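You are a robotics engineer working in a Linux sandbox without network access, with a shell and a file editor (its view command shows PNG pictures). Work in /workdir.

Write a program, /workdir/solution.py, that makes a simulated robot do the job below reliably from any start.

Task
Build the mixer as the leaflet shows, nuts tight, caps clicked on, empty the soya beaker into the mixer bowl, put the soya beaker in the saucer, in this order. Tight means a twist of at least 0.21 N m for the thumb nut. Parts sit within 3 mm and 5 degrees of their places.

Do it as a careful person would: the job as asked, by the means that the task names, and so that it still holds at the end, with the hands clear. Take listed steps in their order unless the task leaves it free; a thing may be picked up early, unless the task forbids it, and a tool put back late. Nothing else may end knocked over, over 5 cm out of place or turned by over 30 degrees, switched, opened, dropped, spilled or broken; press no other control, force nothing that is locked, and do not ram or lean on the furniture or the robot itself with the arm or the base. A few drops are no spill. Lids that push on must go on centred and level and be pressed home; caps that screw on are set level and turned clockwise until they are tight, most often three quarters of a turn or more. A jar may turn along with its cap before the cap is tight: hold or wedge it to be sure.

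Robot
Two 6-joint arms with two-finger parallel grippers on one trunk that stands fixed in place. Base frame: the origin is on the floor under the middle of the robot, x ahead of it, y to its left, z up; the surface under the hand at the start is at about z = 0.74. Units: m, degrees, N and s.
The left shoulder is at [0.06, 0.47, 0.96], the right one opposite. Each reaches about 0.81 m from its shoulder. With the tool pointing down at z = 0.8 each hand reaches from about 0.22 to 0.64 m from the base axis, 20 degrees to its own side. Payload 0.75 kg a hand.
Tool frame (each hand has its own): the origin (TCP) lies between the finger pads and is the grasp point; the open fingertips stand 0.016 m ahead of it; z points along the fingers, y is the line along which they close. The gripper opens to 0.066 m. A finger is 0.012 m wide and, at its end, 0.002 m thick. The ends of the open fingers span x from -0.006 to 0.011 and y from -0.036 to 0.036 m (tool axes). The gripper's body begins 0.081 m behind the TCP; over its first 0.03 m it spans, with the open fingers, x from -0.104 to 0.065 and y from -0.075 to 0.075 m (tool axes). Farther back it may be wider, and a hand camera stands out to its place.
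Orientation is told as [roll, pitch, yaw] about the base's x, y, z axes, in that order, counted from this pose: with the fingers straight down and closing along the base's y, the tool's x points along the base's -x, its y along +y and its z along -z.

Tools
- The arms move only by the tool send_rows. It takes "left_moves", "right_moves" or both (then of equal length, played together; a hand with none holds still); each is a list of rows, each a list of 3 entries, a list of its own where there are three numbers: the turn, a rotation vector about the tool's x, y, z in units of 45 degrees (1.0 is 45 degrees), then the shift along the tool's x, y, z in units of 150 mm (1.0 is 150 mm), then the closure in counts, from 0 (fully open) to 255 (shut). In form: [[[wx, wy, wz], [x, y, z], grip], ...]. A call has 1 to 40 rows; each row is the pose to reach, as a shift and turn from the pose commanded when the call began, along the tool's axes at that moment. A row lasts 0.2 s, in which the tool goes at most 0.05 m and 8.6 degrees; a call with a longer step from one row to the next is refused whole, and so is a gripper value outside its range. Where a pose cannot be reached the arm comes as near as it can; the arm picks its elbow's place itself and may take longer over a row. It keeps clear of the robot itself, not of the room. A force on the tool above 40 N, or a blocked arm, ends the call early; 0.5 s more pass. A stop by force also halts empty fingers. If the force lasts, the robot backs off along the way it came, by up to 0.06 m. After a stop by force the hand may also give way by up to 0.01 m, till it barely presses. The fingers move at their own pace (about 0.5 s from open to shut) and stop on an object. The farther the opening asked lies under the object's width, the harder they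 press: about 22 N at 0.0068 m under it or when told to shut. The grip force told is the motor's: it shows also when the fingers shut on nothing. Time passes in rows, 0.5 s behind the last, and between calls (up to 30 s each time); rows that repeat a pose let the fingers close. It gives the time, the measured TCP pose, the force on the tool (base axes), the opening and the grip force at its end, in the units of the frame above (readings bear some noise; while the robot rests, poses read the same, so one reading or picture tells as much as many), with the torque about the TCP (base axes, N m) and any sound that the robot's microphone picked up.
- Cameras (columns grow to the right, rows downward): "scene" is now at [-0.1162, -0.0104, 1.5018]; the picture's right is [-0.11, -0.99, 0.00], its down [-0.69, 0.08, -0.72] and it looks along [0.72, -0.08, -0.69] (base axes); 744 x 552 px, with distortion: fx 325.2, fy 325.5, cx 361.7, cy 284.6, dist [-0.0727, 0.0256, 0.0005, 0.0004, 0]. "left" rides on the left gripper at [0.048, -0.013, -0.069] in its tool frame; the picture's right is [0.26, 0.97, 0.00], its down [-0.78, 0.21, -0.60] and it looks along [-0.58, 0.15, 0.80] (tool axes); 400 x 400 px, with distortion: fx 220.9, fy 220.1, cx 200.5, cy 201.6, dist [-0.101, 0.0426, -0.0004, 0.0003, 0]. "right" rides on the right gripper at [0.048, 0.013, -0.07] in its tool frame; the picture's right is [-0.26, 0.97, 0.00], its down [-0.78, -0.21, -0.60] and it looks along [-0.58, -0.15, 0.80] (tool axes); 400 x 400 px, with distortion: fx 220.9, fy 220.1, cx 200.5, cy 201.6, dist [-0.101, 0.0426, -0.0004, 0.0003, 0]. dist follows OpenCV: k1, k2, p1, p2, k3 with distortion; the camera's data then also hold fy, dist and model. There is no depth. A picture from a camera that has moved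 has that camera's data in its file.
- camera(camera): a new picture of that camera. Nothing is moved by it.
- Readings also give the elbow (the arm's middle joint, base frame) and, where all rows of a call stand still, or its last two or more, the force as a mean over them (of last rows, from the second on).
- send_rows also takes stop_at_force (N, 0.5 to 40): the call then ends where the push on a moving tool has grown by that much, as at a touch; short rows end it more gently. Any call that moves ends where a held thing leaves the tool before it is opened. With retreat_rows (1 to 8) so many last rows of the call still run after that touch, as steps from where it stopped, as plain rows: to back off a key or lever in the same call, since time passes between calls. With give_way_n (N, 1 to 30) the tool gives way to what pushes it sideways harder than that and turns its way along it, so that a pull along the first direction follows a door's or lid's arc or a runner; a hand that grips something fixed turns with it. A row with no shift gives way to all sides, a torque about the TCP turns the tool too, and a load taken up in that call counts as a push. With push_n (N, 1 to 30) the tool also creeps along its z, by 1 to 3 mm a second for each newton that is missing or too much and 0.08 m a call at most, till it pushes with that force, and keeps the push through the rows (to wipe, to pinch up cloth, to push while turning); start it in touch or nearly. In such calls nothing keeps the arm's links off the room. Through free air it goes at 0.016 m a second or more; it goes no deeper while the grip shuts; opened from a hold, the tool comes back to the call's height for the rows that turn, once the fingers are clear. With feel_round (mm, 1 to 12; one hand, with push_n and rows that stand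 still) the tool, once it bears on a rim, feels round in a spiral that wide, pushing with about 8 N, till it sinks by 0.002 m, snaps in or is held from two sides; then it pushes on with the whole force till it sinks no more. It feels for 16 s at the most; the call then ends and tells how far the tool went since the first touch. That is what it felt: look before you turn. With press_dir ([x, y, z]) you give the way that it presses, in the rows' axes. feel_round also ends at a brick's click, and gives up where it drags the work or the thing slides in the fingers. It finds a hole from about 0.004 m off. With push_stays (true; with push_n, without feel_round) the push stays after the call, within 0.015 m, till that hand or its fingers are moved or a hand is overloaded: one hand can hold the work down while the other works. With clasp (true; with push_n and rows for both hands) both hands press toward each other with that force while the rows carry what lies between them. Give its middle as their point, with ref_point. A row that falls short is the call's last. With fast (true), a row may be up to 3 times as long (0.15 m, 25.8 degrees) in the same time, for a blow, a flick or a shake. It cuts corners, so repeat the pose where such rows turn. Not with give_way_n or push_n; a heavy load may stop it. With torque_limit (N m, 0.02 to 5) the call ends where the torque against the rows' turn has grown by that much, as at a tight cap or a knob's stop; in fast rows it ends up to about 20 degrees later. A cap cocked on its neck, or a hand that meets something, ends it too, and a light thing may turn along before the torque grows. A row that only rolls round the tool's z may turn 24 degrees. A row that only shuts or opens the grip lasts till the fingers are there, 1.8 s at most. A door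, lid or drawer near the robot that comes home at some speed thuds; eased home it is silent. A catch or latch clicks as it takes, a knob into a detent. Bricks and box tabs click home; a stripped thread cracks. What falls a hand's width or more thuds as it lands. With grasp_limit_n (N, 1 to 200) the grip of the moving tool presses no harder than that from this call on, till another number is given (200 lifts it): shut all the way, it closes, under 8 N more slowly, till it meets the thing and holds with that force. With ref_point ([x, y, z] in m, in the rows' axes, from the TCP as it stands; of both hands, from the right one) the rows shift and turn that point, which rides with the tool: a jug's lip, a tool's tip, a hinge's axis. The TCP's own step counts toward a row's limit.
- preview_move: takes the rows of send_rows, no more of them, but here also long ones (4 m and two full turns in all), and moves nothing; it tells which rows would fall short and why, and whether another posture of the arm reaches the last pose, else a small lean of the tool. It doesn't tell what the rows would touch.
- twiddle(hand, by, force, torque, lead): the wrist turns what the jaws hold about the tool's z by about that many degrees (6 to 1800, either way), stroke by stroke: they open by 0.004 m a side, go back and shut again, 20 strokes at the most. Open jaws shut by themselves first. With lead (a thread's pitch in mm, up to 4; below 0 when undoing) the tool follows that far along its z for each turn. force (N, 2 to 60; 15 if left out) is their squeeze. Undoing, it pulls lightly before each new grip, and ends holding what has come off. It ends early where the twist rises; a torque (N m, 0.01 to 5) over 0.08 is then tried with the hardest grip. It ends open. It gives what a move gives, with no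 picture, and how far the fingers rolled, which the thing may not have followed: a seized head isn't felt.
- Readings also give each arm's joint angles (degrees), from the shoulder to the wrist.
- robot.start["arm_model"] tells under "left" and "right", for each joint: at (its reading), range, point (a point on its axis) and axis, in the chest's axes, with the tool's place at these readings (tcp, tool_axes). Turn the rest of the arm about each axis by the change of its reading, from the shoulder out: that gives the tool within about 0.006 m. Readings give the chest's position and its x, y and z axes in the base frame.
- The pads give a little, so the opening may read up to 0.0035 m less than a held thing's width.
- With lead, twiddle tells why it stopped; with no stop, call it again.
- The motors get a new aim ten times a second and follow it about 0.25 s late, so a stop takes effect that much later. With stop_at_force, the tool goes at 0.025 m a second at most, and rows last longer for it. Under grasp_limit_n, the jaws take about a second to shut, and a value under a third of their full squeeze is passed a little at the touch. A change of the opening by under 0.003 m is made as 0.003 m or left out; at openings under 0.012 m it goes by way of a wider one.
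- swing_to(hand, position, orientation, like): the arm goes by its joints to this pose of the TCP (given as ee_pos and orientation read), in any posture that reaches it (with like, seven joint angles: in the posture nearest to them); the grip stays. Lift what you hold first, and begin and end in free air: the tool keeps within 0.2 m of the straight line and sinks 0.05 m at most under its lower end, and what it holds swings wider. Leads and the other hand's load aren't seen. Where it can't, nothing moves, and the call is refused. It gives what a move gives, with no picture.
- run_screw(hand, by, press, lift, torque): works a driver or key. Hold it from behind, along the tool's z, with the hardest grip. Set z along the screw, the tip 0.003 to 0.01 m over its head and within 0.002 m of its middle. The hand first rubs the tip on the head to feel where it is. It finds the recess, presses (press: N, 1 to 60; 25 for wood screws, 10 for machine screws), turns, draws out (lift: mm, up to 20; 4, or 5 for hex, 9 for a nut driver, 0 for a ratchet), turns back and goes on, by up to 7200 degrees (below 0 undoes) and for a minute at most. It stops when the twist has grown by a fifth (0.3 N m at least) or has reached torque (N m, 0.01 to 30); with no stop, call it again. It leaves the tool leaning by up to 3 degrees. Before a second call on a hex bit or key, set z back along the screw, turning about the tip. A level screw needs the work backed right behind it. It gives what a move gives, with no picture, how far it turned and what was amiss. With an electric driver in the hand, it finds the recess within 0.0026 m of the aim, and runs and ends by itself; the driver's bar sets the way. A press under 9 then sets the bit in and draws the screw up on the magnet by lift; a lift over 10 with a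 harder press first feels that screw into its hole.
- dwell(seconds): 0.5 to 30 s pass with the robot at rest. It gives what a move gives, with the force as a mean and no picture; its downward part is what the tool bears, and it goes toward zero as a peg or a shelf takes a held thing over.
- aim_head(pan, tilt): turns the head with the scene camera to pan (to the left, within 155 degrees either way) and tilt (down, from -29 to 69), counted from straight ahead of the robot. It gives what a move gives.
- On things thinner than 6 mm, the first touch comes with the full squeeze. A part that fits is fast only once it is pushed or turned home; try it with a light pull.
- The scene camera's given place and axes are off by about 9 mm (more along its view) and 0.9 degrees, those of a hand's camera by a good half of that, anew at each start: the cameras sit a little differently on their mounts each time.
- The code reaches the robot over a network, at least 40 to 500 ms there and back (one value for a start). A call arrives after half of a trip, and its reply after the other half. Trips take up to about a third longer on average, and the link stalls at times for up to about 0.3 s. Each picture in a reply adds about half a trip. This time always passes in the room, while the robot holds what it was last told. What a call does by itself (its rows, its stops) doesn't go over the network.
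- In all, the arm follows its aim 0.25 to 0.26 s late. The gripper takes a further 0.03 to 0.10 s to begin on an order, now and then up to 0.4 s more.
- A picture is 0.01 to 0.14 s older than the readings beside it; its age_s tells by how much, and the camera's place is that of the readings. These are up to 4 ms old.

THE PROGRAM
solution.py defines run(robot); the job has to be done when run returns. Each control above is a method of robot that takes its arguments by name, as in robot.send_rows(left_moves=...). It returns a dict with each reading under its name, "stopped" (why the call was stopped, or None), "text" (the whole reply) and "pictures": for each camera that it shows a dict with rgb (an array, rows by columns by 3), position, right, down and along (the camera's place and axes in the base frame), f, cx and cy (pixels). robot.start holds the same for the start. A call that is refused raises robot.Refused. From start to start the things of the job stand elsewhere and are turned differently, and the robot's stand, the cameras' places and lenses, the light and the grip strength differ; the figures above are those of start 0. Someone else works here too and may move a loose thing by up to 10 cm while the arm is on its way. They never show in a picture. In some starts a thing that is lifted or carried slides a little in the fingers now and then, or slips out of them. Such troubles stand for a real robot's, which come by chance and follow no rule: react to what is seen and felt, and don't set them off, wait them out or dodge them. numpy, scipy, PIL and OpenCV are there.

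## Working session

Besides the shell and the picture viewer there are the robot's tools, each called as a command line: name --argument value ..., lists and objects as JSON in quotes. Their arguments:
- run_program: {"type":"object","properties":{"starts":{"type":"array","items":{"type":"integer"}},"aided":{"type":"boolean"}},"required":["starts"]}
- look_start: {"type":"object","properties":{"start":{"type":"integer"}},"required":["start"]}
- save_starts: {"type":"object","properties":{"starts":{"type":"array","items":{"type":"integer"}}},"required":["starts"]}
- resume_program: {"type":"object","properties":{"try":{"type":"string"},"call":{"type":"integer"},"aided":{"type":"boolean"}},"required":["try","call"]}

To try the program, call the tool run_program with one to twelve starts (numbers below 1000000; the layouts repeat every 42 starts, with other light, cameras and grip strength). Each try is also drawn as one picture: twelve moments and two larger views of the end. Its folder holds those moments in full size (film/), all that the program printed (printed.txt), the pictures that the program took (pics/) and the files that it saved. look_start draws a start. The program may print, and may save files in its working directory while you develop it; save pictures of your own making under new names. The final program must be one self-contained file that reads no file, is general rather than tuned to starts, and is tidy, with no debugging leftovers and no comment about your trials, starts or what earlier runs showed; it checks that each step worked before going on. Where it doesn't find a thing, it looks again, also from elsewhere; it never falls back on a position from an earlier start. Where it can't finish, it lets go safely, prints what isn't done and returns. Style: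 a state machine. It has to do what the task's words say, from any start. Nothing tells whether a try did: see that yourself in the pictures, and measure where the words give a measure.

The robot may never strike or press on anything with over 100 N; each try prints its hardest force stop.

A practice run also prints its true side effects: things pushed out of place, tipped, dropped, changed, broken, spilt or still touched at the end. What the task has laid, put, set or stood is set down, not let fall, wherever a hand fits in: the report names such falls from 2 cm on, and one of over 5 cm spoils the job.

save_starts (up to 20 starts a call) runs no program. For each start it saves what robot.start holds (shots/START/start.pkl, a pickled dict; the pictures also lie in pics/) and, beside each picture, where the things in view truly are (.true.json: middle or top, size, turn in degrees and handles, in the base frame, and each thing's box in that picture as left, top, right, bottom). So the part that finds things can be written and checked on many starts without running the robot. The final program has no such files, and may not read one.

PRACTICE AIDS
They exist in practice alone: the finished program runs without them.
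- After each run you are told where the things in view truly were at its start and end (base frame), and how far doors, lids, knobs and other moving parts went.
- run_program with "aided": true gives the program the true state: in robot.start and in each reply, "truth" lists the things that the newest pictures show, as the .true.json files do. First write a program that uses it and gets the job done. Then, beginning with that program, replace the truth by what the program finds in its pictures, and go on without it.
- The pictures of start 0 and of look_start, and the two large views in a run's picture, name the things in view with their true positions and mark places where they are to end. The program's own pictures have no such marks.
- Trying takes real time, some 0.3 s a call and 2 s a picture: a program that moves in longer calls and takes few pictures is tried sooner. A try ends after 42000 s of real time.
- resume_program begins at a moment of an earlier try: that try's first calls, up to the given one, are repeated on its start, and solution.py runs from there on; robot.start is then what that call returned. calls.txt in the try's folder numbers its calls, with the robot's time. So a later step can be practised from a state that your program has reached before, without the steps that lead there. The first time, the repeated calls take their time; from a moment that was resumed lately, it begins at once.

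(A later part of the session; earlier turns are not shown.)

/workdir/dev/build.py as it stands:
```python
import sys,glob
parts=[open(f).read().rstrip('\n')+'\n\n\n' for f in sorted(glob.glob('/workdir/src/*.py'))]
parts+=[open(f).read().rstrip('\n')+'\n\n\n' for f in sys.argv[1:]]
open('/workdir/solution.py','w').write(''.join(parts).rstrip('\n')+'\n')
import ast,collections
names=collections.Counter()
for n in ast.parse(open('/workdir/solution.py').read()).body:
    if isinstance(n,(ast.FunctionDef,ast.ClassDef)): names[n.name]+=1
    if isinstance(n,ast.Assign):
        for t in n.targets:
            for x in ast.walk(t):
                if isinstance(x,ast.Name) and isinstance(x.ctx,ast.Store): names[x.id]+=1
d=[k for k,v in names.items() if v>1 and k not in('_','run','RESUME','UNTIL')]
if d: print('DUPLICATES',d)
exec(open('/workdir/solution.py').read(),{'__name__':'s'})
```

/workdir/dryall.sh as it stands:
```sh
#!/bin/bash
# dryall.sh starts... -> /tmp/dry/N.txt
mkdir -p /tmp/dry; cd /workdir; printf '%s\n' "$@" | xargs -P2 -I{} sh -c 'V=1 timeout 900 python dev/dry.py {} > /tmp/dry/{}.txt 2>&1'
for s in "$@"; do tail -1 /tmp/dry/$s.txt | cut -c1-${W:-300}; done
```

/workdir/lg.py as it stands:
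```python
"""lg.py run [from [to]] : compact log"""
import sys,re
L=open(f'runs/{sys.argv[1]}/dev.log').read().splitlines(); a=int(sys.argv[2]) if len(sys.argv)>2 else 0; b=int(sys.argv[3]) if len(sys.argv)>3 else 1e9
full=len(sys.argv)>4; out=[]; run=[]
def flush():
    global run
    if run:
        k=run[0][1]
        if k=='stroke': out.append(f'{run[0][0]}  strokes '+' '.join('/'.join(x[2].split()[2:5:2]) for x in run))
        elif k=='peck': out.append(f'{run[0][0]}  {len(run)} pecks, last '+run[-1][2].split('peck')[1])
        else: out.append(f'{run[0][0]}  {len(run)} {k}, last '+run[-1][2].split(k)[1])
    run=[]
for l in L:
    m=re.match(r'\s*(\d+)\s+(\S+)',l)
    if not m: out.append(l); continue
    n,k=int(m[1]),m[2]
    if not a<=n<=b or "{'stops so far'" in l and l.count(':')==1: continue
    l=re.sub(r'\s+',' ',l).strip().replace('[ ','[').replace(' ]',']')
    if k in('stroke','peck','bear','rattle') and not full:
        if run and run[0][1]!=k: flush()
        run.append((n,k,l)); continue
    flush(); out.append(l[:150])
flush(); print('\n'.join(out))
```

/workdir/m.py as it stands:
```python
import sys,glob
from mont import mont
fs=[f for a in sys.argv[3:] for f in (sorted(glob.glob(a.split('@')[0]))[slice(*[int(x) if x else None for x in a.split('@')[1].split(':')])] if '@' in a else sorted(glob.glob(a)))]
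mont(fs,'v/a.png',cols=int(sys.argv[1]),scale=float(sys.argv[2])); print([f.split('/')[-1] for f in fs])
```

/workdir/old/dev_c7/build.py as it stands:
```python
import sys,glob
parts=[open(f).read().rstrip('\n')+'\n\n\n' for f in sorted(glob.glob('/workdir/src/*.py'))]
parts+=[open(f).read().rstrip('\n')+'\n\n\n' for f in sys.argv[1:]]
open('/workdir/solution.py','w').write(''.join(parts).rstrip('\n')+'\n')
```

```bash
cd /workdir && python dev/build.py dev/aid.py && F=0 ./dryall.sh 3 20
```

```text
3 OK t49 mem 175 rows 6872 [ 413 -126  137] pulls 4 moves 5 
20 OK t73 mem 180 rows 7321 [ 456 -133  131] pulls 7 moves 5 ['beaker:l5.9>(374,171)']
```

run_program --starts '[197,198,200,201,202,203]' --aided true

```text
start 197: the program ran to its end; ended at 2073 s after 1003 calls; force stops 0; side effects: none; picture: runs/086_start197/film.png
truly, at the start (base frame, m): mixer stand middle [0.476, -0.018, 0.808], turned 19.0 degrees; mixer bowl middle [0.535, 0.269, 0.776], turned -83.0 degrees; mixer paddle middle [0.486, -0.255, 0.807], turned 29.0 degrees; mixer bridge middle [0.224, -0.015, 0.745], turned -91.0 degrees; long sleeve middle [0.345, -0.309, 0.795], turned -88.0 degrees; long sleeve middle [0.348, -0.369, 0.795], turned -88.0 degrees; shaft bush middle [0.324, -0.489, 0.758], turned -84.0 degrees; mixer crank middle [0.545, -0.444, 0.757], turned 163.0 degrees; thumb nut middle [0.287, -0.401, 0.755], turned -30.0 degrees; thumb nut middle [0.497, -0.53, 0.747], turned -3.0 degrees; shaft cap middle [0.278, -0.21, 0.748], turned 100.0 degrees; crank cap middle [0.34, -0.211, 0.751], turned 119.0 degrees; soya beaker middle [0.388, 0.189, 0.783], turned -176.0 degrees; saucer top [0.352, 0.3, 0.744], turned -82.0 degrees; saucer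 middle [0.352, 0.3, 0.746], turned -82.0 degrees; peg board middle [0.321, -0.385, 0.753], turned -88.0 degrees
truly, at the end (base frame, m): mixer stand middle [0.389, -0.155, 0.808], turned 122.0 degrees; mixer bowl middle [0.388, -0.154, 0.79], turned 170.0 degrees; mixer paddle middle [0.387, -0.155, 0.825], turned 32.0 degrees; mixer bridge middle [0.388, -0.154, 0.854], turned -58.0 degrees; long sleeve middle [0.454, -0.261, 0.801], turned -86.0 degrees; long sleeve middle [0.324, -0.048, 0.801], turned -53.0 degrees; shaft bush middle [0.388, -0.155, 0.859], turned -39.0 degrees; mixer crank middle [0.368, -0.126, 0.885], turned 123.0 degrees; thumb nut middle [0.323, -0.048, 0.866], turned -22.0 degrees; thumb nut middle [0.455, -0.261, 0.866], turned 1.0 degrees; shaft cap middle [0.387, -0.155, 0.889], turned 116.0 degrees; crank cap middle [0.349, -0.096, 0.898], turned -57.0 degrees; soya beaker middle [0.353, 0.3, 0.787], turned -168.0 degrees; saucer top [0.352, 0.3, 0.744], turned -82.0 degrees; peg board middle [0.32, -0.385, 0.753], turned -87.0 degrees; saucer middle [0.352, 0.3, 0.746], turned -82.0 degrees
The job is done.

start 198: the program ran to its end; ended at 2245 s after 1069 calls; force stops 0; side effects: none; picture: runs/086_start198/film.png
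truly, at the start (base frame, m): mixer stand middle [0.55, -0.015, 0.808], turned 88.0 degrees; mixer bowl middle [0.53, 0.275, 0.776], turned -174.0 degrees; mixer paddle middle [0.554, -0.312, 0.807], turned -98.0 degrees; mixer bridge middle [0.265, -0.05, 0.745], turned -89.0 degrees; long sleeve middle [0.338, -0.311, 0.795], turned -75.0 degrees; long sleeve middle [0.354, -0.369, 0.795], turned -75.0 degrees; shaft bush middle [0.542, -0.503, 0.75], turned -61.0 degrees; mixer crank middle [0.481, -0.477, 0.757], turned -74.0 degrees; thumb nut middle [0.355, -0.089, 0.747], turned -11.0 degrees; thumb nut middle [0.452, -0.233, 0.747], turned -17.0 degrees; shaft cap middle [0.263, -0.22, 0.748], turned 178.0 degrees; crank cap middle [0.427, -0.125, 0.751], turned 91.0 degrees; soya beaker middle [0.308, 0.231, 0.783], turned -16.0 degrees; saucer top [0.292, 0.354, 0.744], turned -109.0 degrees; saucer middle [0.292, 0.354, 0.746], turned -109.0 degrees
truly, at the end (base frame, m): mixer stand middle [0.384, -0.11, 0.808], turned 142.0 degrees; mixer bowl middle [0.384, -0.109, 0.79], turned 154.0 degrees; mixer paddle middle [0.384, -0.11, 0.825], turned -39.0 degrees; mixer bridge middle [0.384, -0.11, 0.854], turned 142.0 degrees; long sleeve middle [0.483, -0.187, 0.801], turned -69.0 degrees; long sleeve middle [0.285, -0.033, 0.801], turned -44.0 degrees; shaft bush middle [0.385, -0.11, 0.859], turned -15.0 degrees; mixer crank middle [0.411, -0.132, 0.885], turned -39.0 degrees; thumb nut middle [0.483, -0.186, 0.866], turned -60.0 degrees; thumb nut middle [0.285, -0.033, 0.866], turned -11.0 degrees; shaft cap middle [0.384, -0.111, 0.89], turned -146.0 degrees; crank cap middle [0.439, -0.155, 0.898], turned 152.0 degrees; soya beaker middle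 [0.295, 0.356, 0.787], turned 9.0 degrees; saucer top [0.292, 0.354, 0.744], turned -109.0 degrees; peg board middle [0.33, -0.391, 0.753], turned -75.0 degrees; saucer middle [0.292, 0.354, 0.746], turned -109.0 degrees
The job is done.

start 200: the program ran to its end; ended at 1274 s after 522 calls; force stops 0; side effects: sm board on the floor; sm sleeve1 on the floor; picture: runs/086_start200/film.png
truly, at the start (base frame, m): mixer stand middle [0.628, -0.065, 0.808], turned -24.0 degrees; mixer bowl middle [0.668, 0.239, 0.776], turned -2.0 degrees; mixer paddle middle [0.652, -0.318, 0.807], turned 2.0 degrees; mixer bridge middle [0.421, -0.015, 0.745], turned -91.0 degrees; long sleeve middle [0.463, -0.346, 0.795], turned -95.0 degrees; long sleeve middle [0.459, -0.406, 0.795], turned -95.0 degrees; shaft bush middle [0.399, -0.352, 0.758], turned -135.0 degrees; mixer crank middle [0.733, -0.445, 0.757], turned 44.0 degrees; thumb nut middle [0.44, -0.576, 0.747], turned -95.0 degrees; thumb nut middle [0.577, -0.224, 0.747], turned -14.0 degrees; shaft cap middle [0.394, -0.24, 0.748], turned 159.0 degrees; crank cap middle [0.456, -0.234, 0.751], turned 31.0 degrees; soya beaker middle [0.514, 0.155, 0.783], turned 127.0 degrees; saucer top [0.485, 0.312, 0.744], turned -85.0 degrees; peg board middle [0.43, -0.419, 0.753], turned -95.0 degrees
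truly, at the end (base frame, m): mixer stand middle [0.352, -0.129, 0.808], turned 116.0 degrees; mixer bowl middle [0.352, -0.127, 0.79], turned -40.0 degrees; mixer paddle middle [0.351, -0.127, 0.825], turned 27.0 degrees; mixer bridge middle [0.543, -0.512, 0.745], turned -104.0 degrees; long sleeve middle [0.111, -0.147, 0.055], turned 121.0 degrees; long sleeve middle [0.36, -0.228, 0.009], turned 84.0 degrees; shaft bush middle [0.448, -0.645, 0.75], turned 180.0 degrees; mixer crank middle [0.733, -0.445, 0.757], turned 44.0 degrees; thumb nut middle [0.44, -0.576, 0.747], turned -95.0 degrees; thumb nut middle [0.389, -0.632, 0.747], turned -98.0 degrees; shaft cap middle [0.14, -0.098, 0.054], turned 5.0 degrees; crank cap middle [0.544, -0.32, 0.751], turned 0.0 degrees; soya beaker middle [0.514, 0.155, 0.783], turned 127.0 degrees; saucer top [0.485, 0.312, 0.744], turned -85.0 degrees; saucer middle [0.485, 0.312, 0.746], turned -85.0 degrees
Not done: fit the sleeve, fit the sleeve, fit the bridge, fit the bush, fit the nut, fit the nut, fit the crank, fit the crank cap, fit the shaft cap, empty the beaker, put the beaker in the saucer

start 201: the program ran to its end; ended at 1994 s after 921 calls; force stops 0; side effects: none; picture: runs/086_start201/film.png
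truly, at the start (base frame, m): mixer stand middle [0.501, 0.001, 0.808], turned 91.0 degrees; mixer bowl middle [0.488, 0.318, 0.776], turned 138.0 degrees; mixer paddle middle [0.531, -0.248, 0.807], turned 118.0 degrees; mixer bridge middle [0.252, -0.027, 0.745], turned -98.0 degrees; long sleeve middle [0.318, -0.3, 0.795], turned -93.0 degrees; long sleeve middle [0.315, -0.36, 0.795], turned -93.0 degrees; shaft bush middle [0.498, -0.539, 0.75], turned -69.0 degrees; mixer crank middle [0.471, -0.393, 0.757], turned -108.0 degrees; thumb nut middle [0.349, -0.128, 0.747], turned -27.0 degrees; thumb nut middle [0.401, -0.421, 0.747], turned 86.0 degrees; shaft cap middle [0.373, -0.255, 0.748], turned -180.0 degrees; crank cap middle [0.409, -0.525, 0.751], turned -36.0 degrees; soya beaker middle [0.352, -0.032, 0.783], turned -7.0 degrees; saucer top [0.27, 0.314, 0.744], turned -75.0 degrees; peg board middle [0.286, -0.373, 0.753], turned -93.0 degrees; saucer middle [0.27, 0.314, 0.746], turned -75.0 degrees
truly, at the end (base frame, m): mixer stand middle [0.368, -0.083, 0.808], turned 131.0 degrees; mixer bowl middle [0.367, -0.081, 0.79], turned 109.0 degrees; mixer paddle middle [0.367, -0.082, 0.825], turned 133.0 degrees; mixer bridge middle [0.368, -0.082, 0.854], turned 131.0 degrees; long sleeve middle [0.451, -0.177, 0.801], turned -88.0 degrees; long sleeve middle [0.286, 0.011, 0.801], turned -52.0 degrees; shaft bush middle [0.367, -0.082, 0.859], turned -7.0 degrees; mixer crank middle [0.39, -0.107, 0.885], turned -47.0 degrees; thumb nut middle [0.451, -0.177, 0.866], turned -68.0 degrees; thumb nut middle [0.286, 0.011, 0.866], turned 128.0 degrees; shaft cap middle [0.367, -0.083, 0.89], turned -107.0 degrees; crank cap middle [0.415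, -0.133, 0.898], turned -48.0 degrees; soya beaker middle [0.272, 0.314, 0.787], turned 9.0 degrees; saucer top [0.27, 0.314, 0.744], turned -75.0 degrees; peg board middle [0.286, -0.373, 0.753], turned -93.0 degrees; saucer middle [0.27, 0.314, 0.746], turned -75.0 degrees
The job is done.

start 202: the program ran to its end; ended at 3631 s after 1663 calls; force stops 0; side effects: none; picture: runs/086_start202/film.png
truly, at the start (base frame, m): mixer stand middle [0.575, -0.028, 0.808], turned -150.0 degrees; mixer bowl middle [0.626, 0.318, 0.776], turned 116.0 degrees; mixer paddle middle [0.68, -0.298, 0.807], turned 5.0 degrees; mixer bridge middle [0.347, 0.021, 0.745], turned -97.0 degrees; long sleeve middle [0.438, -0.285, 0.795], turned -90.0 degrees; long sleeve middle [0.438, -0.345, 0.795], turned -90.0 degrees; shaft bush middle [0.326, -0.174, 0.75], turned 55.0 degrees; mixer crank middle [0.519, -0.384, 0.757], turned -69.0 degrees; thumb nut middle [0.615, -0.408, 0.747], turned -156.0 degrees; thumb nut middle [0.332, -0.466, 0.747], turned 134.0 degrees; shaft cap middle [0.515, -0.475, 0.748], turned 131.0 degrees; crank cap middle [0.761, -0.421, 0.751], turned -52.0 degrees; soya beaker middle [0.441, 0.194, 0.783], turned 64.0 degrees; saucer top [0.375, 0.353, 0.744], turned -80.0 degrees; saucer middle [0.375, 0.353, 0.746], turned -80.0 degrees; peg board middle [0.41, -0.36, 0.753], turned -90.0 degrees
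truly, at the end (base frame, m): mixer stand middle [0.441, -0.118, 0.808], turned 139.0 degrees; mixer bowl middle [0.441, -0.117, 0.79], turned 75.0 degrees; mixer paddle middle [0.441, -0.117, 0.825], turned 49.0 degrees; mixer bridge middle [0.441, -0.118, 0.854], turned -41.0 degrees; long sleeve middle [0.346, -0.037, 0.801], turned -48.0 degrees; long sleeve middle [0.535, -0.199, 0.801], turned -63.0 degrees; shaft bush middle [0.441, -0.118, 0.859], turned 29.0 degrees; mixer crank middle [0.466, -0.14, 0.885], turned -42.0 degrees; thumb nut middle [0.346, -0.036, 0.866], turned -150.0 degrees; thumb nut middle [0.535, -0.199, 0.866], turned 162.0 degrees; shaft cap middle [0.441, -0.117, 0.889], turned 177.0 degrees; crank cap middle [0.493, -0.164, 0.898], turned 136.0 degrees; soya beaker middle [0.375, 0.353, 0.787], turned 87.0 degrees; saucer top [0.375, 0.353, 0.744], turned -80.0 degrees; saucer middle [0.375, 0.353, 0.746], turned -80.0 degrees; peg board middle [0.408, -0.36, 0.753], turned -90.0 degrees
The job is done.

start 203: the program ran to its end; ended at 2211 s after 1106 calls; force stops 0; side effects: none; picture: runs/086_start203/film.png
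truly, at the start (base frame, m): mixer stand middle [0.524, -0.063, 0.808], turned 96.0 degrees; mixer bowl middle [0.548, 0.249, 0.776], turned 86.0 degrees; mixer paddle middle [0.543, -0.337, 0.807], turned -2.0 degrees; mixer bridge middle [0.331, -0.095, 0.745], turned -90.0 degrees; long sleeve middle [0.384, -0.303, 0.795], turned -96.0 degrees; long sleeve middle [0.378, -0.363, 0.795], turned -96.0 degrees; shaft bush middle [0.586, -0.468, 0.75], turned -6.0 degrees; mixer crank middle [0.489, -0.492, 0.757], turned 77.0 degrees; thumb nut middle [0.318, -0.417, 0.755], turned 166.0 degrees; thumb nut middle [0.379, -0.607, 0.747], turned 66.0 degrees; shaft cap middle [0.454, -0.362, 0.748], turned -133.0 degrees; crank cap middle [0.297, -0.536, 0.751], turned -123.0 degrees; soya beaker middle [0.383, 0.169, 0.783], turned -105.0 degrees; saucer top [0.364, 0.308, 0.744], turned -28.0 degrees; peg board middle [0.349, -0.375, 0.753], turned -96.0 degrees; saucer middle [0.364, 0.308, 0.746], turned -28.0 degrees
truly, at the end (base frame, m): mixer stand middle [0.408, -0.118, 0.808], turned 136.0 degrees; mixer bowl middle [0.408, -0.117, 0.79], turned 5.0 degrees; mixer paddle middle [0.408, -0.117, 0.825], turned 50.0 degrees; mixer bridge middle [0.407, -0.118, 0.854], turned -44.0 degrees; long sleeve middle [0.497, -0.206, 0.801], turned -97.0 degrees; long sleeve middle [0.318, -0.031, 0.801], turned -47.0 degrees; mixer crank middle [0.382, -0.096, 0.885], turned 140.0 degrees; thumb nut middle [0.318, -0.031, 0.866], turned 173.0 degrees; thumb nut middle [0.497, -0.205, 0.866], turned 101.0 degrees; shaft cap middle [0.408, -0.117, 0.889], turned -99.0 degrees; crank cap middle [0.354, -0.073, 0.899], turned -56.0 degrees; soya beaker middle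 [0.364, 0.309, 0.787], turned -87.0 degrees; saucer top [0.364, 0.308, 0.744], turned -28.0 degrees; peg board middle [0.347, -0.376, 0.753], turned -95.0 degrees; saucer middle [0.364, 0.308, 0.746], turned -28.0 degrees
The job is done.
```

```bash
cd /workdir; grep "SETBACK\|setbacks\|!!\|Error\|hardest" runs/086_start*/dev.log | cut -c15-190; python lg.py 086_start200 0 440 | cut -c1-170 | grep -v " bear\| look " | head -90
```

```text
197/dev.log: 1003 stand [ 393.6 -158.   121.1] t 2073 setbacks 0 mem 318
198/dev.log:   51    !! row 7 (right hand): the held thing left the tool; the commanded pose is now the
198/dev.log:   51 SETBACK the bridge slipped out of the fingers walk_stand/stage_any/stage/pick_up/check
198/dev.log:  240 SETBACK the bowl is not where it was seen fetch/pick_up/take_hold/reach_for/confirm
198/dev.log:  319 SETBACK the paddle is not home check_seat
198/dev.log: 1069 stand [ 386.4 -115.1  141.6] t 2245 setbacks 3 mem 320
200/dev.log:  153 SETBACK the crank cap is not where it was seen walk_stand/stage_any/examine
200/dev.log:  218 SETBACK the bush is not where it was seen walk_stand/cramped/examine
200/dev.log:  522 stand [ 359.2 -129.4  -64.3] t 1274 setbacks 2 mem 328
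201/dev.log:  921 stand [364.1 -82.8 131.2] t 1994 setbacks 0 mem 303
202/dev.log:  713 SETBACK the paddle is not home check_seat
202/dev.log: 1048 SETBACK the nut does not find its way in fit
202/dev.log: 1663 stand [ 448.3 -115.1  -40.9] t 3631 setbacks 2 mem 319
203/dev.log:   84    !! row 3 (left hand): the arm was blocked; the commanded pose is now the measured 
203/dev.log:  519 SETBACK the bush is not home check_seat
203/dev.log:  818 SETBACK the crank is not where it was seen fetch/pick_up/take_hold/reach_for/confirm
203/dev.log: 1106 stand [ 411.2 -114.8  135.8] t 2211 setbacks 2 mem 321
0 == wake (fit the bowl) t 0
18 == survey (fit the bowl) t 17
39 find stand True 0.69 [633.4 -65.4 809.6]
39 find sleeve False 0.41 [0. 0. 47.5]
39 find sleeve False 0.41 [0. 0. 47.5]
39 find shaft cap False 0.35 [0. 0. 8.]
39 find crank True 0.66 [738.5 -449.1 757.]
39 == seek (fit the bowl) t 71
39 == survey (fit the bowl) t 71
60 find sleeve False 0.41 [0. 0. 47.5]
60 find sleeve False 0.41 [0. 0. 47.5]
60 find shaft cap False 0.37 [0. 0. 8.]
60 == seek (fit the bowl) t 160
60 == survey (fit the bowl) t 160
81 find sleeve False 0.41 [0. 0. 47.5]
81 find sleeve False 0.41 [0. 0. 47.5]
81 find shaft cap False 0.38 [0. 0. 8.]
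81 == seek (fit the bowl) t 231
81 == survey (fit the bowl) t 231
102 find sleeve False 0.47 [0. 0. 47.5]
102 find sleeve False 0.47 [0. 0. 47.5]
102 find shaft cap False 0.48 [0. 0. 8.]
102 == gather (fit the bowl) t 303
102 == walk_stand (fit the bowl) t 303 [633.8 -65.9 155.9]
102 pick bridge right cost 0.5 lean 12 w 42 [426.7 -14.8 745.] -> [548. -516. 740.]
113 gap 41.0 in hand [-1.5 0.2 0.8] turn [-0.1 0.3 -0.3]
122 == walk_stand (fit the bowl) t 377 [634.1 -66.3 156.]
128 make_out nut True 0.97 axis [0. -0. 10.]
128 pick nut right cost 0.4 lean 15 w 28 [583.4 -225.7 746.9] -> [392. -636. 740.]
139 gap 25.2 in hand [0.1 0.4 -0.4] turn [-1.6 -1.3 -0.4]
148 == walk_stand (fit the bowl) t 443 [634.6 -66.7 156.]
149 ++ {'heard': 'thud, thud'}
153 make_out crank cap False 0.16 axis [-4.6 8.9 -0.]
153 SETBACK the crank cap is not where it was seen walk_stand/stage_any/examine
153 == recover (fit the bowl) t 461
156 == seek (fit the bowl) t 468
162 find crank cap False 0.62 [453.4 -237.1 750.6]
162 == seek (fit the bowl) t 481
162 == survey (fit the bowl) t 481
183 find crank cap True 0.93 [409.2 -77.1 750.6]
183 == walk_stand (fit the bowl) t 540 [634.6 -66.6 155.9]
188 make_out crank cap True 0.97 axis [9.4 3.3 0.]
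188 pick crank cap right cost 2.2 lean 0 w 21 [409.4 -78. 750.7] -> [548. -305. 750.6]
200 gap 20.4 in hand [0.6 0.4 0.8] turn [-0. 1. 0.1]
209 == walk_stand (fit the bowl) t 608 [634.2 -67.9 155.8]
214 make_out crank cap True 1.00 axis [0. -10. -0.]
218 make_out bush False 0.20 axis [-4.5 8.9 -0.]
218 SETBACK the bush is not where it was seen walk_stand/cramped/examine
218 == recover (fit the bowl) t 640
221 == seek (fit the bowl) t 648
227 find bush True 0.86 [336.7 -170. 750.1]
227 == walk_stand (fit the bowl) t 661 [634.3 -67.8 155.8]
231 make_out bush True 0.99 axis [-0. -0. 10.]
231 pick bush right cost 0.4 lean 0 w 30 [340.6 -167.1 752.2] -> [452. -648. 740.]
243 gap 28.8 in hand [1.4 0.5 -2.1] turn [-0.6 -0.3 0.]
251 == walk_stand (fit the bowl) t 725 [634.9 -67.5 155.9]
267 pull right 1.0 17 creep [634.9 -67.5 155.9] want [599.9 -96.1 172.9] guess [601.9 -96.8 172.1]
271 == walk_stand (fit the bowl) t 768 [602.8 -95.3 172.4]
291 pull right 1.0 32 creep [602.8 -95.3 172.4] want [564.4 -170.6 204.4] guess [564.7 -169.7 -156.1]
295 == walk_stand (fit the bowl) t 820 [557.3 -168.2 -157.8]
318 pull right -1.0 41 [557.3 -168.2 -157.8] want [497.9 -103.9 -116.8] guess [497.8 -105.5 -117.5]
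322 == walk_stand (fit the bowl) t 870 [490.4 -103.3 -119.7]
335 ++ {'heard': 'thud, thud, thud, thud'}
345 pull right -1.0 41 [490.4 -103.3 -119.7] want [404. -89.3 -78.7] guess [398.6 -98.3 -78.]
349 == walk_stand (fit the bowl) t 924 [390.7 -111.6 -80.3]
364 pull right -1.0 17 [390.7 -111.6 -80.3] want [355.6 -123.1 -63.3] guess [357. -124.1 -63.8]
368 == walk_stand (fit the bowl) t 960 [357.5 -129.4 -64.2]
368 == gather (fit the bowl) t 960
368 == make_room (fit the bowl) t 960
368 == fetch (fit the bowl) t 960
368 pick bowl left cost 0.2 lean 0 w 2 [677.8 238.4 776.2] -> [357.5 -129.4 754.]
380 gap 3.6 in hand [7.2 1.3 -3.7] turn [0. 2.7 1.6]
380 == fit (fit the bowl) t 986
387  11 pecks, last  off [-2.4 0.6] rim 6.0 yaw 0.0 at [-1.2 -1.8 2.4]
```

View /workdir/runs/086_start200/film.png

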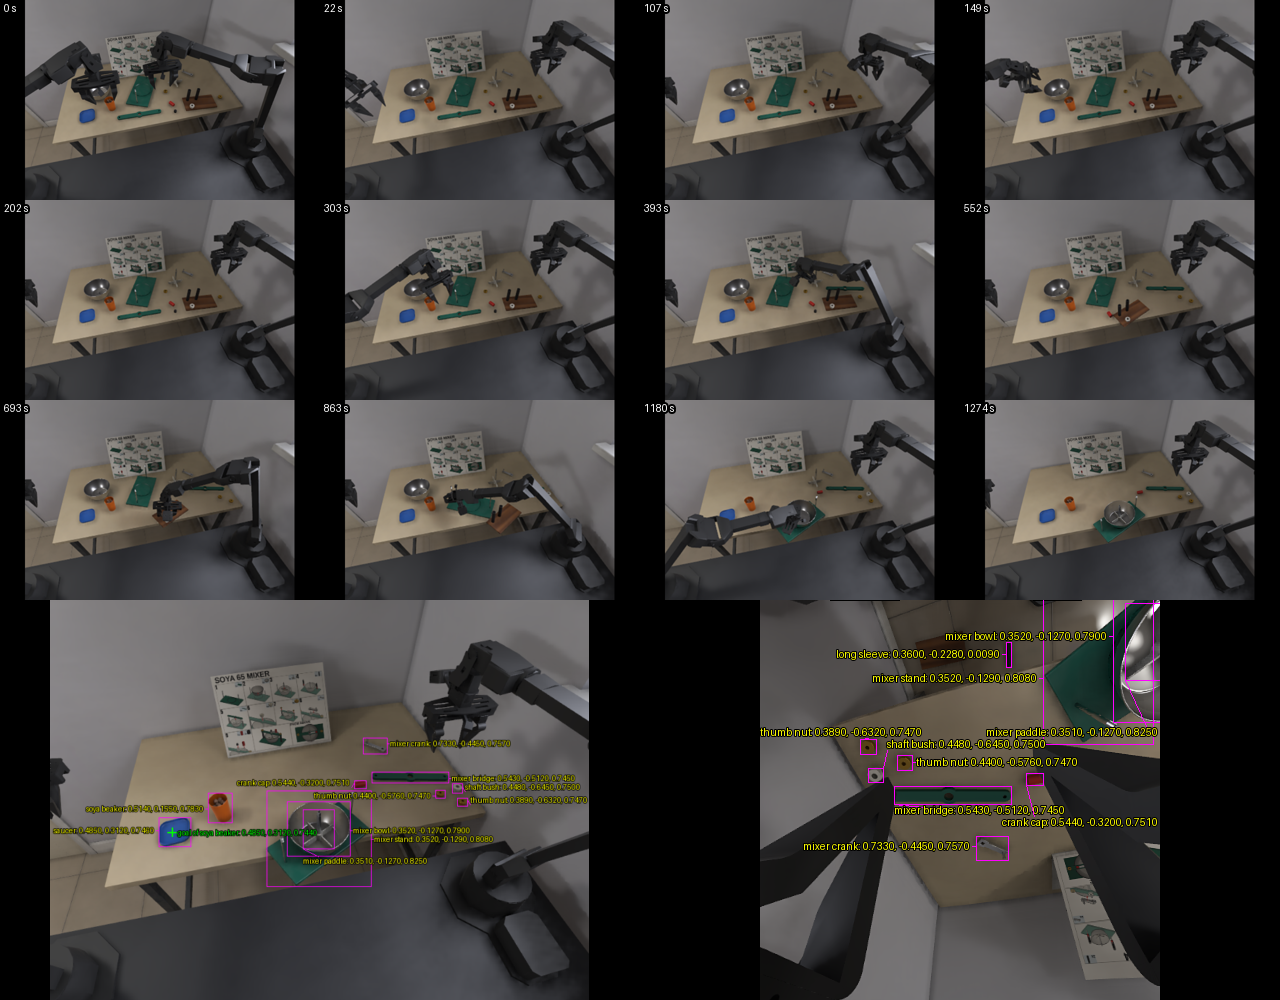

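```bash
cd /workdir && cat src/h_x_find.py; sed -n 1,75p src/c_picture.py; python m.py 3 0.55 runs/086_start200/look/0029.jpg runs/086_start200/look/0037.jpg runs/086_start200/look/0039.jpg; ls runs/086_start200/look | head -12 | tr '\n' ' '
```

```text
# ---------------------------------------------------------------------------
# Finding things in a set of views
# ---------------------------------------------------------------------------

PALE = ("white", "steel")
ON_ITS_SIDE, UPSIDE_DOWN = rot_y(np.pi / 2), rot_y(np.pi)


def mosaic(views, height, measure):
    """The mean over the views, on a level plane, of an image that measure makes with a mask of its valid pixels."""
    points = np.dstack([CELLS, np.full(CELLS.shape[:2], height)])
    total, count = 0.0, 0.3
    for view in views:
        pixels, shown = view.pixels_of(points)
        image, valid = (sample(x.astype(np.float32), pixels) for x in measure(view))
        total, count = total + shown * valid * image, count + shown * valid
    return total / count


def explained(view, world, material):
    """The pixels that known things account for. Other materials may still show on the flat supports."""
    mask, back = np.zeros((view.height, view.width), bool), inv(view.pose)
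    for thing in world.things:
        if thing.known:
            T = back @ thing.pose
            drawn, inside = view.silhouettes.get(thing, (None, None))
            if drawn is None or np.abs(drawn - T).max() > 0.003:
                inside = view.silhouette(thing.shape, T, 2.5 * MM)
                view.silhouettes[thing] = T, inside
            if thing.name in world.SUPPORTS and material != thing.kind.material:
                inside = inside & ~cv2.erode(inside.astype(np.uint8), np.ones((9, 9))).astype(bool)
            mask |= inside
    return mask


def measure_table(world, views):
    """Finds the table's front and right edges as long straight lines with a plain surface beside them."""
    lines = mosaic(views, TABLE_Z, lambda view: (view.busy, ~explained(view, world, "white")))
    for axis, places, along in ((0, np.arange(0.15, 0.35, 0.002), np.arange(-0.55, 0.4, 0.01)),
                                (1, np.arange(-0.76, -0.54, 0.002), np.arange(0.32, 0.7, 0.005))):
        best = 0.0
        for slant in np.arange(-3, 3.1, 0.5) * DEG:
            across = places[:, None] + (along - along.mean()) * slant
            points = np.dstack(np.broadcast_arrays(across, along)[::1 - 2 * axis])
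            strength = read_map(lines, points).mean(1)
            drop = strength[:-10] / (np.convolve(strength, np.ones(7) / 7, "valid")[4:] + 0.1)
            if drop.max() > best:
                best, world.table[0, axis] = drop.max(), across[drop.argmax()].max()
    world.wall = world.table[0, 1] - 0.033


def hints(thing, views, most):
    """Places where the views show the thing's colour, or for a pale thing any edges, that nothing accounts for."""
    kind, world = thing.kind, thing.world

    def measure(view):
        image = view.busy if kind.material in PALE else view.looks(MATERIALS.index(kind.material))
        valid = ~explained(view, world, kind.material)
        return image * valid, 0.3 + 0.7 * valid

    size = np.hypot(*np.ptp(kind.shape.corners, axis=0)[:2]) / 2
    height = np.median(kind.shape.cloud[:, 2]) + TABLE_Z
    evidence = mosaic(views, height, measure) * world.on_table(CELLS, 4 * MM)
    evidence = blur(evidence.astype(np.float32), 0.45 * size / CELL)
    for _ in range(most):
        peak = np.unravel_index(evidence.argmax(), evidence.shape)
        if evidence[peak] < 0.025:
            return
        yield CELLS[peak]
        evidence[np.linalg.norm(CELLS - CELLS[peak], axis=2) < max(0.9 * size, 0.018)] = 0


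def best_views(thing, views):
    """The views that show the thing, those that show it largest and most complete first."""
    points = apply(thing.pose, thing.shape.cloud[::5])
    sizes = []
    for view in views:
        shown, back = view.pixels_of(points)[1], inv(view.pose)
        for shape, T, _ in blockers_for(thing, view.pose):
            shown[shown] = ~shape.hides(inv(T)[:3, 3], apply(inv(T) @ back, points[shown]), -2 * MM)
        sizes.append(shown.mean() ** 2 * (shown.mean() > 0.1) / norm(apply(back, thing.middle)))
    return [views[k] for k in np.argsort(sizes)[::-1] if sizes[k] > 0]


def trial_fit(view, thing, T, covariance):
    """Fits the thing near T without telling the filter. Returns the fit, and the pose on its support."""
    thing.reset(thing.estimator, T, covariance)
    seen_at, A = relative(thing, view)
    spread = thing.estimator.spread(A)
    fit = Fit(view, thing.shape, seen_at, spread, blockers_for(thing, view.pose))
    share = covariance @ A[:, thing.index].T @ np.linalg.inv(spread)
    return fit, nudged(T, share @ pose_gap(fit.pose, seen_at))


def merit(fit, kind):
    """How well a fit bears the thing out: by its edges, and by its colour unless it is pale."""
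    return fit.support * (1 if kind.material in PALE else 0.5 + 0.5 * soft(fit.likeness, 0.1, 0.6))


def borne_out(thing, T, views):
    """The mean merit of a pose in the views, where a single view counts for less, and the pose made better."""
    total, weight, reach = 0.0, 2.0, 3 + 0.02 * thing.shape.radius / MM
    for view in views:
        fit, fitted = trial_fit(view, thing, T, variances([reach, reach, 0.2], [0.05, 0.05, 4]))
        total, weight = total + merit(fit, thing.kind) * np.sqrt(fit.length), weight + np.sqrt(fit.length)
        T = fitted if fit.support > 0.6 else T
    return total / weight, T


def turns_to_try(thing):
    """The ways it may rest, each with the doubt in its heading."""
    kind = thing.kind
    headings = (-15, 0, 15) if thing.name == "leaflet" else range(0, round(kind.period / DEG) or 1, 30)
    turns = [(rot_z(yaw * DEG), 14 if kind.period else 0.05) for yaw in headings]
    return turns + [(rot_z(yaw * DEG) @ ON_ITS_SIDE, 14) for yaw in range(0, 180, 30) if kind.topples]


def at_rest(thing, R, xy):
    return resting_pose(thing.shape, R, xy, thing.world.floor_at(xy))


def settled(thing, T):
    """The pose in which a thing comes to rest from T: on an end or on its side, whichever is nearer."""
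    level = T[:3, 2] * ([0, 0, 1] if abs(T[2, 2]) > 0.6 else [1, 1, 0]) if thing.kind.topples else UP
    return at_rest(thing, rot_between(T[:3, 2], level) @ T[:3, :3], apply(T, thing.shape.centre)[:2])


def find(thing, views, enough=0.55, most=8):
    """Looks for a thing all over the views, and tells the filter where it is. True if it is found."""
    kind, shape, estimator = thing.kind, thing.shape, thing.estimator
    last, reach = thing.pose, 3 + 0.2 * shape.radius / MM
    lenience = 0.08 * (shape.radius > 0.1)  # a large outline is not matched by chance
    thing.known, best = False, (0.0, None)
    for view in views:
        view.cache.clear()
    for xy in hints(thing, views, most):
        thing.reset(estimator, at_rest(thing, np.eye(3), xy), np.zeros((6, 6)))
        showing, tried = best_views(thing, views)[:4], []
        for view, (R, yaw) in itertools.product(showing[:2], turns_to_try(thing)):
            fit, T = trial_fit(view, thing, at_rest(thing, R, xy), variances([reach, reach, 0.2], [0.05, 0.05, yaw]))
            tried.append((merit(fit, kind), at_rest(thing, T[:3, :3], apply(T, shape.centre)[:2])))
        for _, T in sorted(tried, key=first, reverse=True)[:3]:
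            best = max(best, borne_out(thing, T, showing), key=first)
        if best[0] > 0.72 - lenience:
            break
    found, thing.examined = best[0] > enough - lenience, False
    thing.reset(estimator, best[1] if found else last, variances([reach / 2, reach / 2, 0.2], [0.05, 0.05, 5]))
    if found:
        thing.known = thing.name == "leaflet" or any([observe(view, thing) for view in best_views(thing, views)])
    return thing.known


def find_caught(thing, seat, views):
    """Looks for a dropped part on the mixer: in its seat or held up over it. The bridge may also
    hang on the shaft, rolled off the posts' tops or fallen across the bowl."""
    seated, tried = pose(rot_z(heading(thing.pose[:, 0])), apply(seat.parent.pose, seat.local[:3, 3])), []
    guesses = [pose(p=UP * height) for height in np.linspace(0, min(seat.entry, 0.028), 5)]
    if thing.name == "bridge":
        guesses += [pose(rot_x(roll * DEG), np.array([0, -0.1 * roll, 25]) * MM) for roll in (-45, -30, -15, 15, 30, 45)]
        guesses += [pose(rot_z(turn * DEG), UP * -22 * MM) for turn in range(12, 180, 12)]
    for guess in guesses:
        T, score = seated @ guess, 0.0
        for view, doubt in zip(views * 2, (6, 4, 2, 2)):
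            fit, T = trial_fit(view, thing, T, variances(doubt / 2, doubt))
            score += merit(fit, thing.kind) / 2 * (doubt == 2)
        tried.append((score, T))
    score, T = max(tried, key=first)
    thing.reset(thing.estimator, T, variances(2, 2))
    thing.known = score > 0.62 and any([observe(view, thing) for view in views])
    if thing.known:
        thing.attach(seat.parent)
    return thing.known


def end_evidence(view, thing, T):
    """Above zero if the end that faces the camera looks as it should at T. The tops of caps and nuts
    are plain; underneath, a cap has a dark hole and a nut the edges of a collar."""
    radii = {"nut": (7, 8, 9), "crank cap": (1.2, 5.8), "shaft cap": (1.2, 5.8)}.get(thing.name)
    if not radii:
        return 0.0
    rings = np.multiply.outer(radii, [rot_z(a * DEG)[:, 0] * MM for a in range(0, 360, 30)])
    toward = unit(apply(inv(T), [0, 0, 0]) - thing.shape.centre)[2]
    pixels = view.project(apply(T, rings + UP * thing.shape.corners[:, 2].max() * (toward > 0)))
    if thing.name == "nut":
        underside = soft(sample(view.busy.astype(np.float32), pixels).mean(), 0.2, 0.4)
    else:
        underside = soft(np.divide(*np.median(sample(view.level, pixels).sum(2), axis=1)), 0.8, 0.45)
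    return soft(abs(toward), 0.25, 0.45) * view.shows(pixels).all() * (1 - 2 * underside) * np.sign(toward)


def make_out(thing, views):
    """Decides from close views how a round thing stands, lies or leans. False if it isn't there."""
    kind, shape, start, middle = thing.kind, thing.shape, thing.pose[:3, :3], thing.middle
    leans = [rot_exp(rot_z(a * DEG)[:, 0] * 25 * DEG) @ start for a in range(0, 360, 60)]
    rests = [np.eye(3)] + [rot_z(a * DEG) @ ON_ITS_SIDE for a in range(0, 180, 30)]
    tried = []
    for R, flip in itertools.product([start] + leans + rests, (np.eye(3), UPSIDE_DOWN)):
        T, marks = pose(R @ flip, middle - R @ flip @ shape.centre), []
        for view, doubt in zip(views, (12, 6, 6)):
            T = trial_fit(view, thing, T, variances([doubt / 4, doubt / 4, 1.5], doubt))[1]
        for view in views:
            fit, T = trial_fit(view, thing, T, variances([0.75, 0.75, 1.5], 2))
            marks.append([merit(fit, kind), fit.snugness, end_evidence(view, thing, fit.pose)])
        marks, bias = np.mean(marks, axis=0), 0.02 * T[:3, 2] @ start[:, 2] - 0.04 * soft(leaning(T), 5 * DEG, 12 * DEG)
        tried.append((marks @ [0.5, 0.5, 0.15] + bias, marks[0], T))
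    _, score, T = max(tried, key=first)
    if thing.name == "sleeve" and T[2, 2] < 0:
        T = T @ pose(UPSIDE_DOWN, 2 * shape.centre)
    doubt = variances([2, 2, 1.5], 3)
    if leaning(T) < 7 * DEG:
        T, doubt = settled(thing, T), variances([2, 2, 0.2], [0.05, 0.05, 4])
    thing.reset(thing.estimator, T, doubt)
    thing.known = score > 0.55 and any([observe(view, thing) for view in views])
    thing.examined = thing.known and abs(T[:3, 2] @ start[:, 2]) > 0.7
    return thing.known


def leaning(T):
    """How far a round thing is from standing on an end or lying on its side."""
    return abs(wrap(angle_between(T[:3, 2], UP), np.pi / 2))
# ---------------------------------------------------------------------------
# Pictures: colours, edges, and fitting a shape to them
# ---------------------------------------------------------------------------

def soft(x, low, high):
    return np.clip((x - low) / (high - low), 0, 1)


# How much a pixel looks like a material, from its redness, yellowness and lightness
# (logarithms, counted from the colour of the table).
LOOKS = {
    "green": lambda red, yellow, light: soft(red, -0.15, -0.55),
    "black": lambda red, yellow, light: soft(light, -0.5, -1.1) * soft(np.abs(red + 0.15), 0.45, 0.25),
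    "brass": lambda red, yellow, light: soft(yellow, 0.2, 0.6) * soft(red, 0.55, 0.35),
    "red": lambda red, yellow, light: soft(red, 0.4, 0.9) * soft(yellow, 0.5, 0.2),
    "orange": lambda red, yellow, light: soft(red, 0.25, 0.6) * soft(yellow, 0.2, 0.6),
    "blue": lambda red, yellow, light: soft(yellow, -0.4, -0.8),
    "wood": lambda red, yellow, light: soft(red, 0.08, 0.3),
    "white": lambda red, yellow, light: soft(yellow, -0.05, -0.2) * soft(light, -0.7, -0.3) * soft(red, -0.4, -0.25),
    "steel": lambda red, yellow, light: soft(yellow, -0.05, -0.25) * soft(light, -1.2, -0.7) * soft(red, -0.4, -0.25),
}
MATERIALS = list(LOOKS)


def blur(image, sigma):
    return cv2.GaussianBlur(image, (0, 0), sigma)


def slopes(image):
    return (cv2.Sobel(image, cv2.CV_32F, dx, 1 - dx, scale=0.125) for dx in (1, 0))


def sample(image, pixels):
    pixels = pixels.astype(np.float32)
    return cv2.remap(image, pixels[..., 0], pixels[..., 1], cv2.INTER_LINEAR, borderMode=cv2.BORDER_REPLICATE)


class Picture:
    def __init__(self, data):
        self.rgb = blur(data["rgb"].astype(np.float32), 0.6)
        self.height, self.width = self.rgb.shape[:2]
        self.focal = np.array([data["f"], data.get("fy", data["f"])])
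        self.middle = np.array([data["cx"], data["cy"]])
        self.dist = np.array(data.get("dist", np.zeros(5)), float)
        axes = np.column_stack([data["right"], data["down"], data["along"]])
        self.given_pose = pose(Rotation.from_matrix(axes).as_matrix(), data["position"])
        self.covered = np.zeros((self.height, self.width), np.uint8)
        self.cache = {}

    def balance(self, table_colour):
        """Tells colours relative to the table's, which cancels the light and the colour cast."""
        self.level = self.rgb / table_colour.astype(np.float32)
        r, g, b = cv2.split(np.log(self.level + 0.04))
        self.tones = r - g, g - b, (r + g + b) / 3

    def project(self, points):
        xy = points[..., :2] / np.maximum(points[..., 2:], 1e-3)
        r2 = np.minimum((xy * xy).sum(-1, keepdims=True), 3.0)
        k1, k2, p1, p2, k3 = self.dist
        gain = 1 + r2 * (k1 + r2 * (k2 + r2 * k3)) + 2 * np.clip(xy, -2, 2) @ [[p2], [p1]]
        return (xy * gain + r2 * [p2, p1]) * self.focal + self.middle

    def rays(self, pixels):
        K = np.array([[self.focal[0], 0, self.middle[0]], [0, self.focal[1], self.middle[1]], [0, 0, 1]])
        xy = cv2.undistortPoints(np.asarray(pixels, float).reshape(-1, 1, 2), K, self.dist)[:, 0]
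        return np.column_stack([xy, np.ones(len(xy))])

    def shows(self, pixels, border=3):
        u, v = pixels[..., 0], pixels[..., 1]
        inside = (u > border) & (u < self.width - border) & (v > border) & (v < self.height - border)
        return inside & (self.covered[np.where(inside, v, 0).astype(int), np.where(inside, u, 0).astype(int)] == 0)

    def looks(self, material):
        if material not in self.cache:
            self.cache[material] = LOOKS[MATERIALS[material]](*self.tones).astype(np.float32)
['0029.jpg', '0037.jpg', '0039.jpg']
0020.jpg 0022.jpg 0024.jpg 0026.jpg 0029.jpg 0031.jpg 0033.jpg 0035.jpg 0037.jpg 0039.jpg 0041.jpg 0043.jpg 
```

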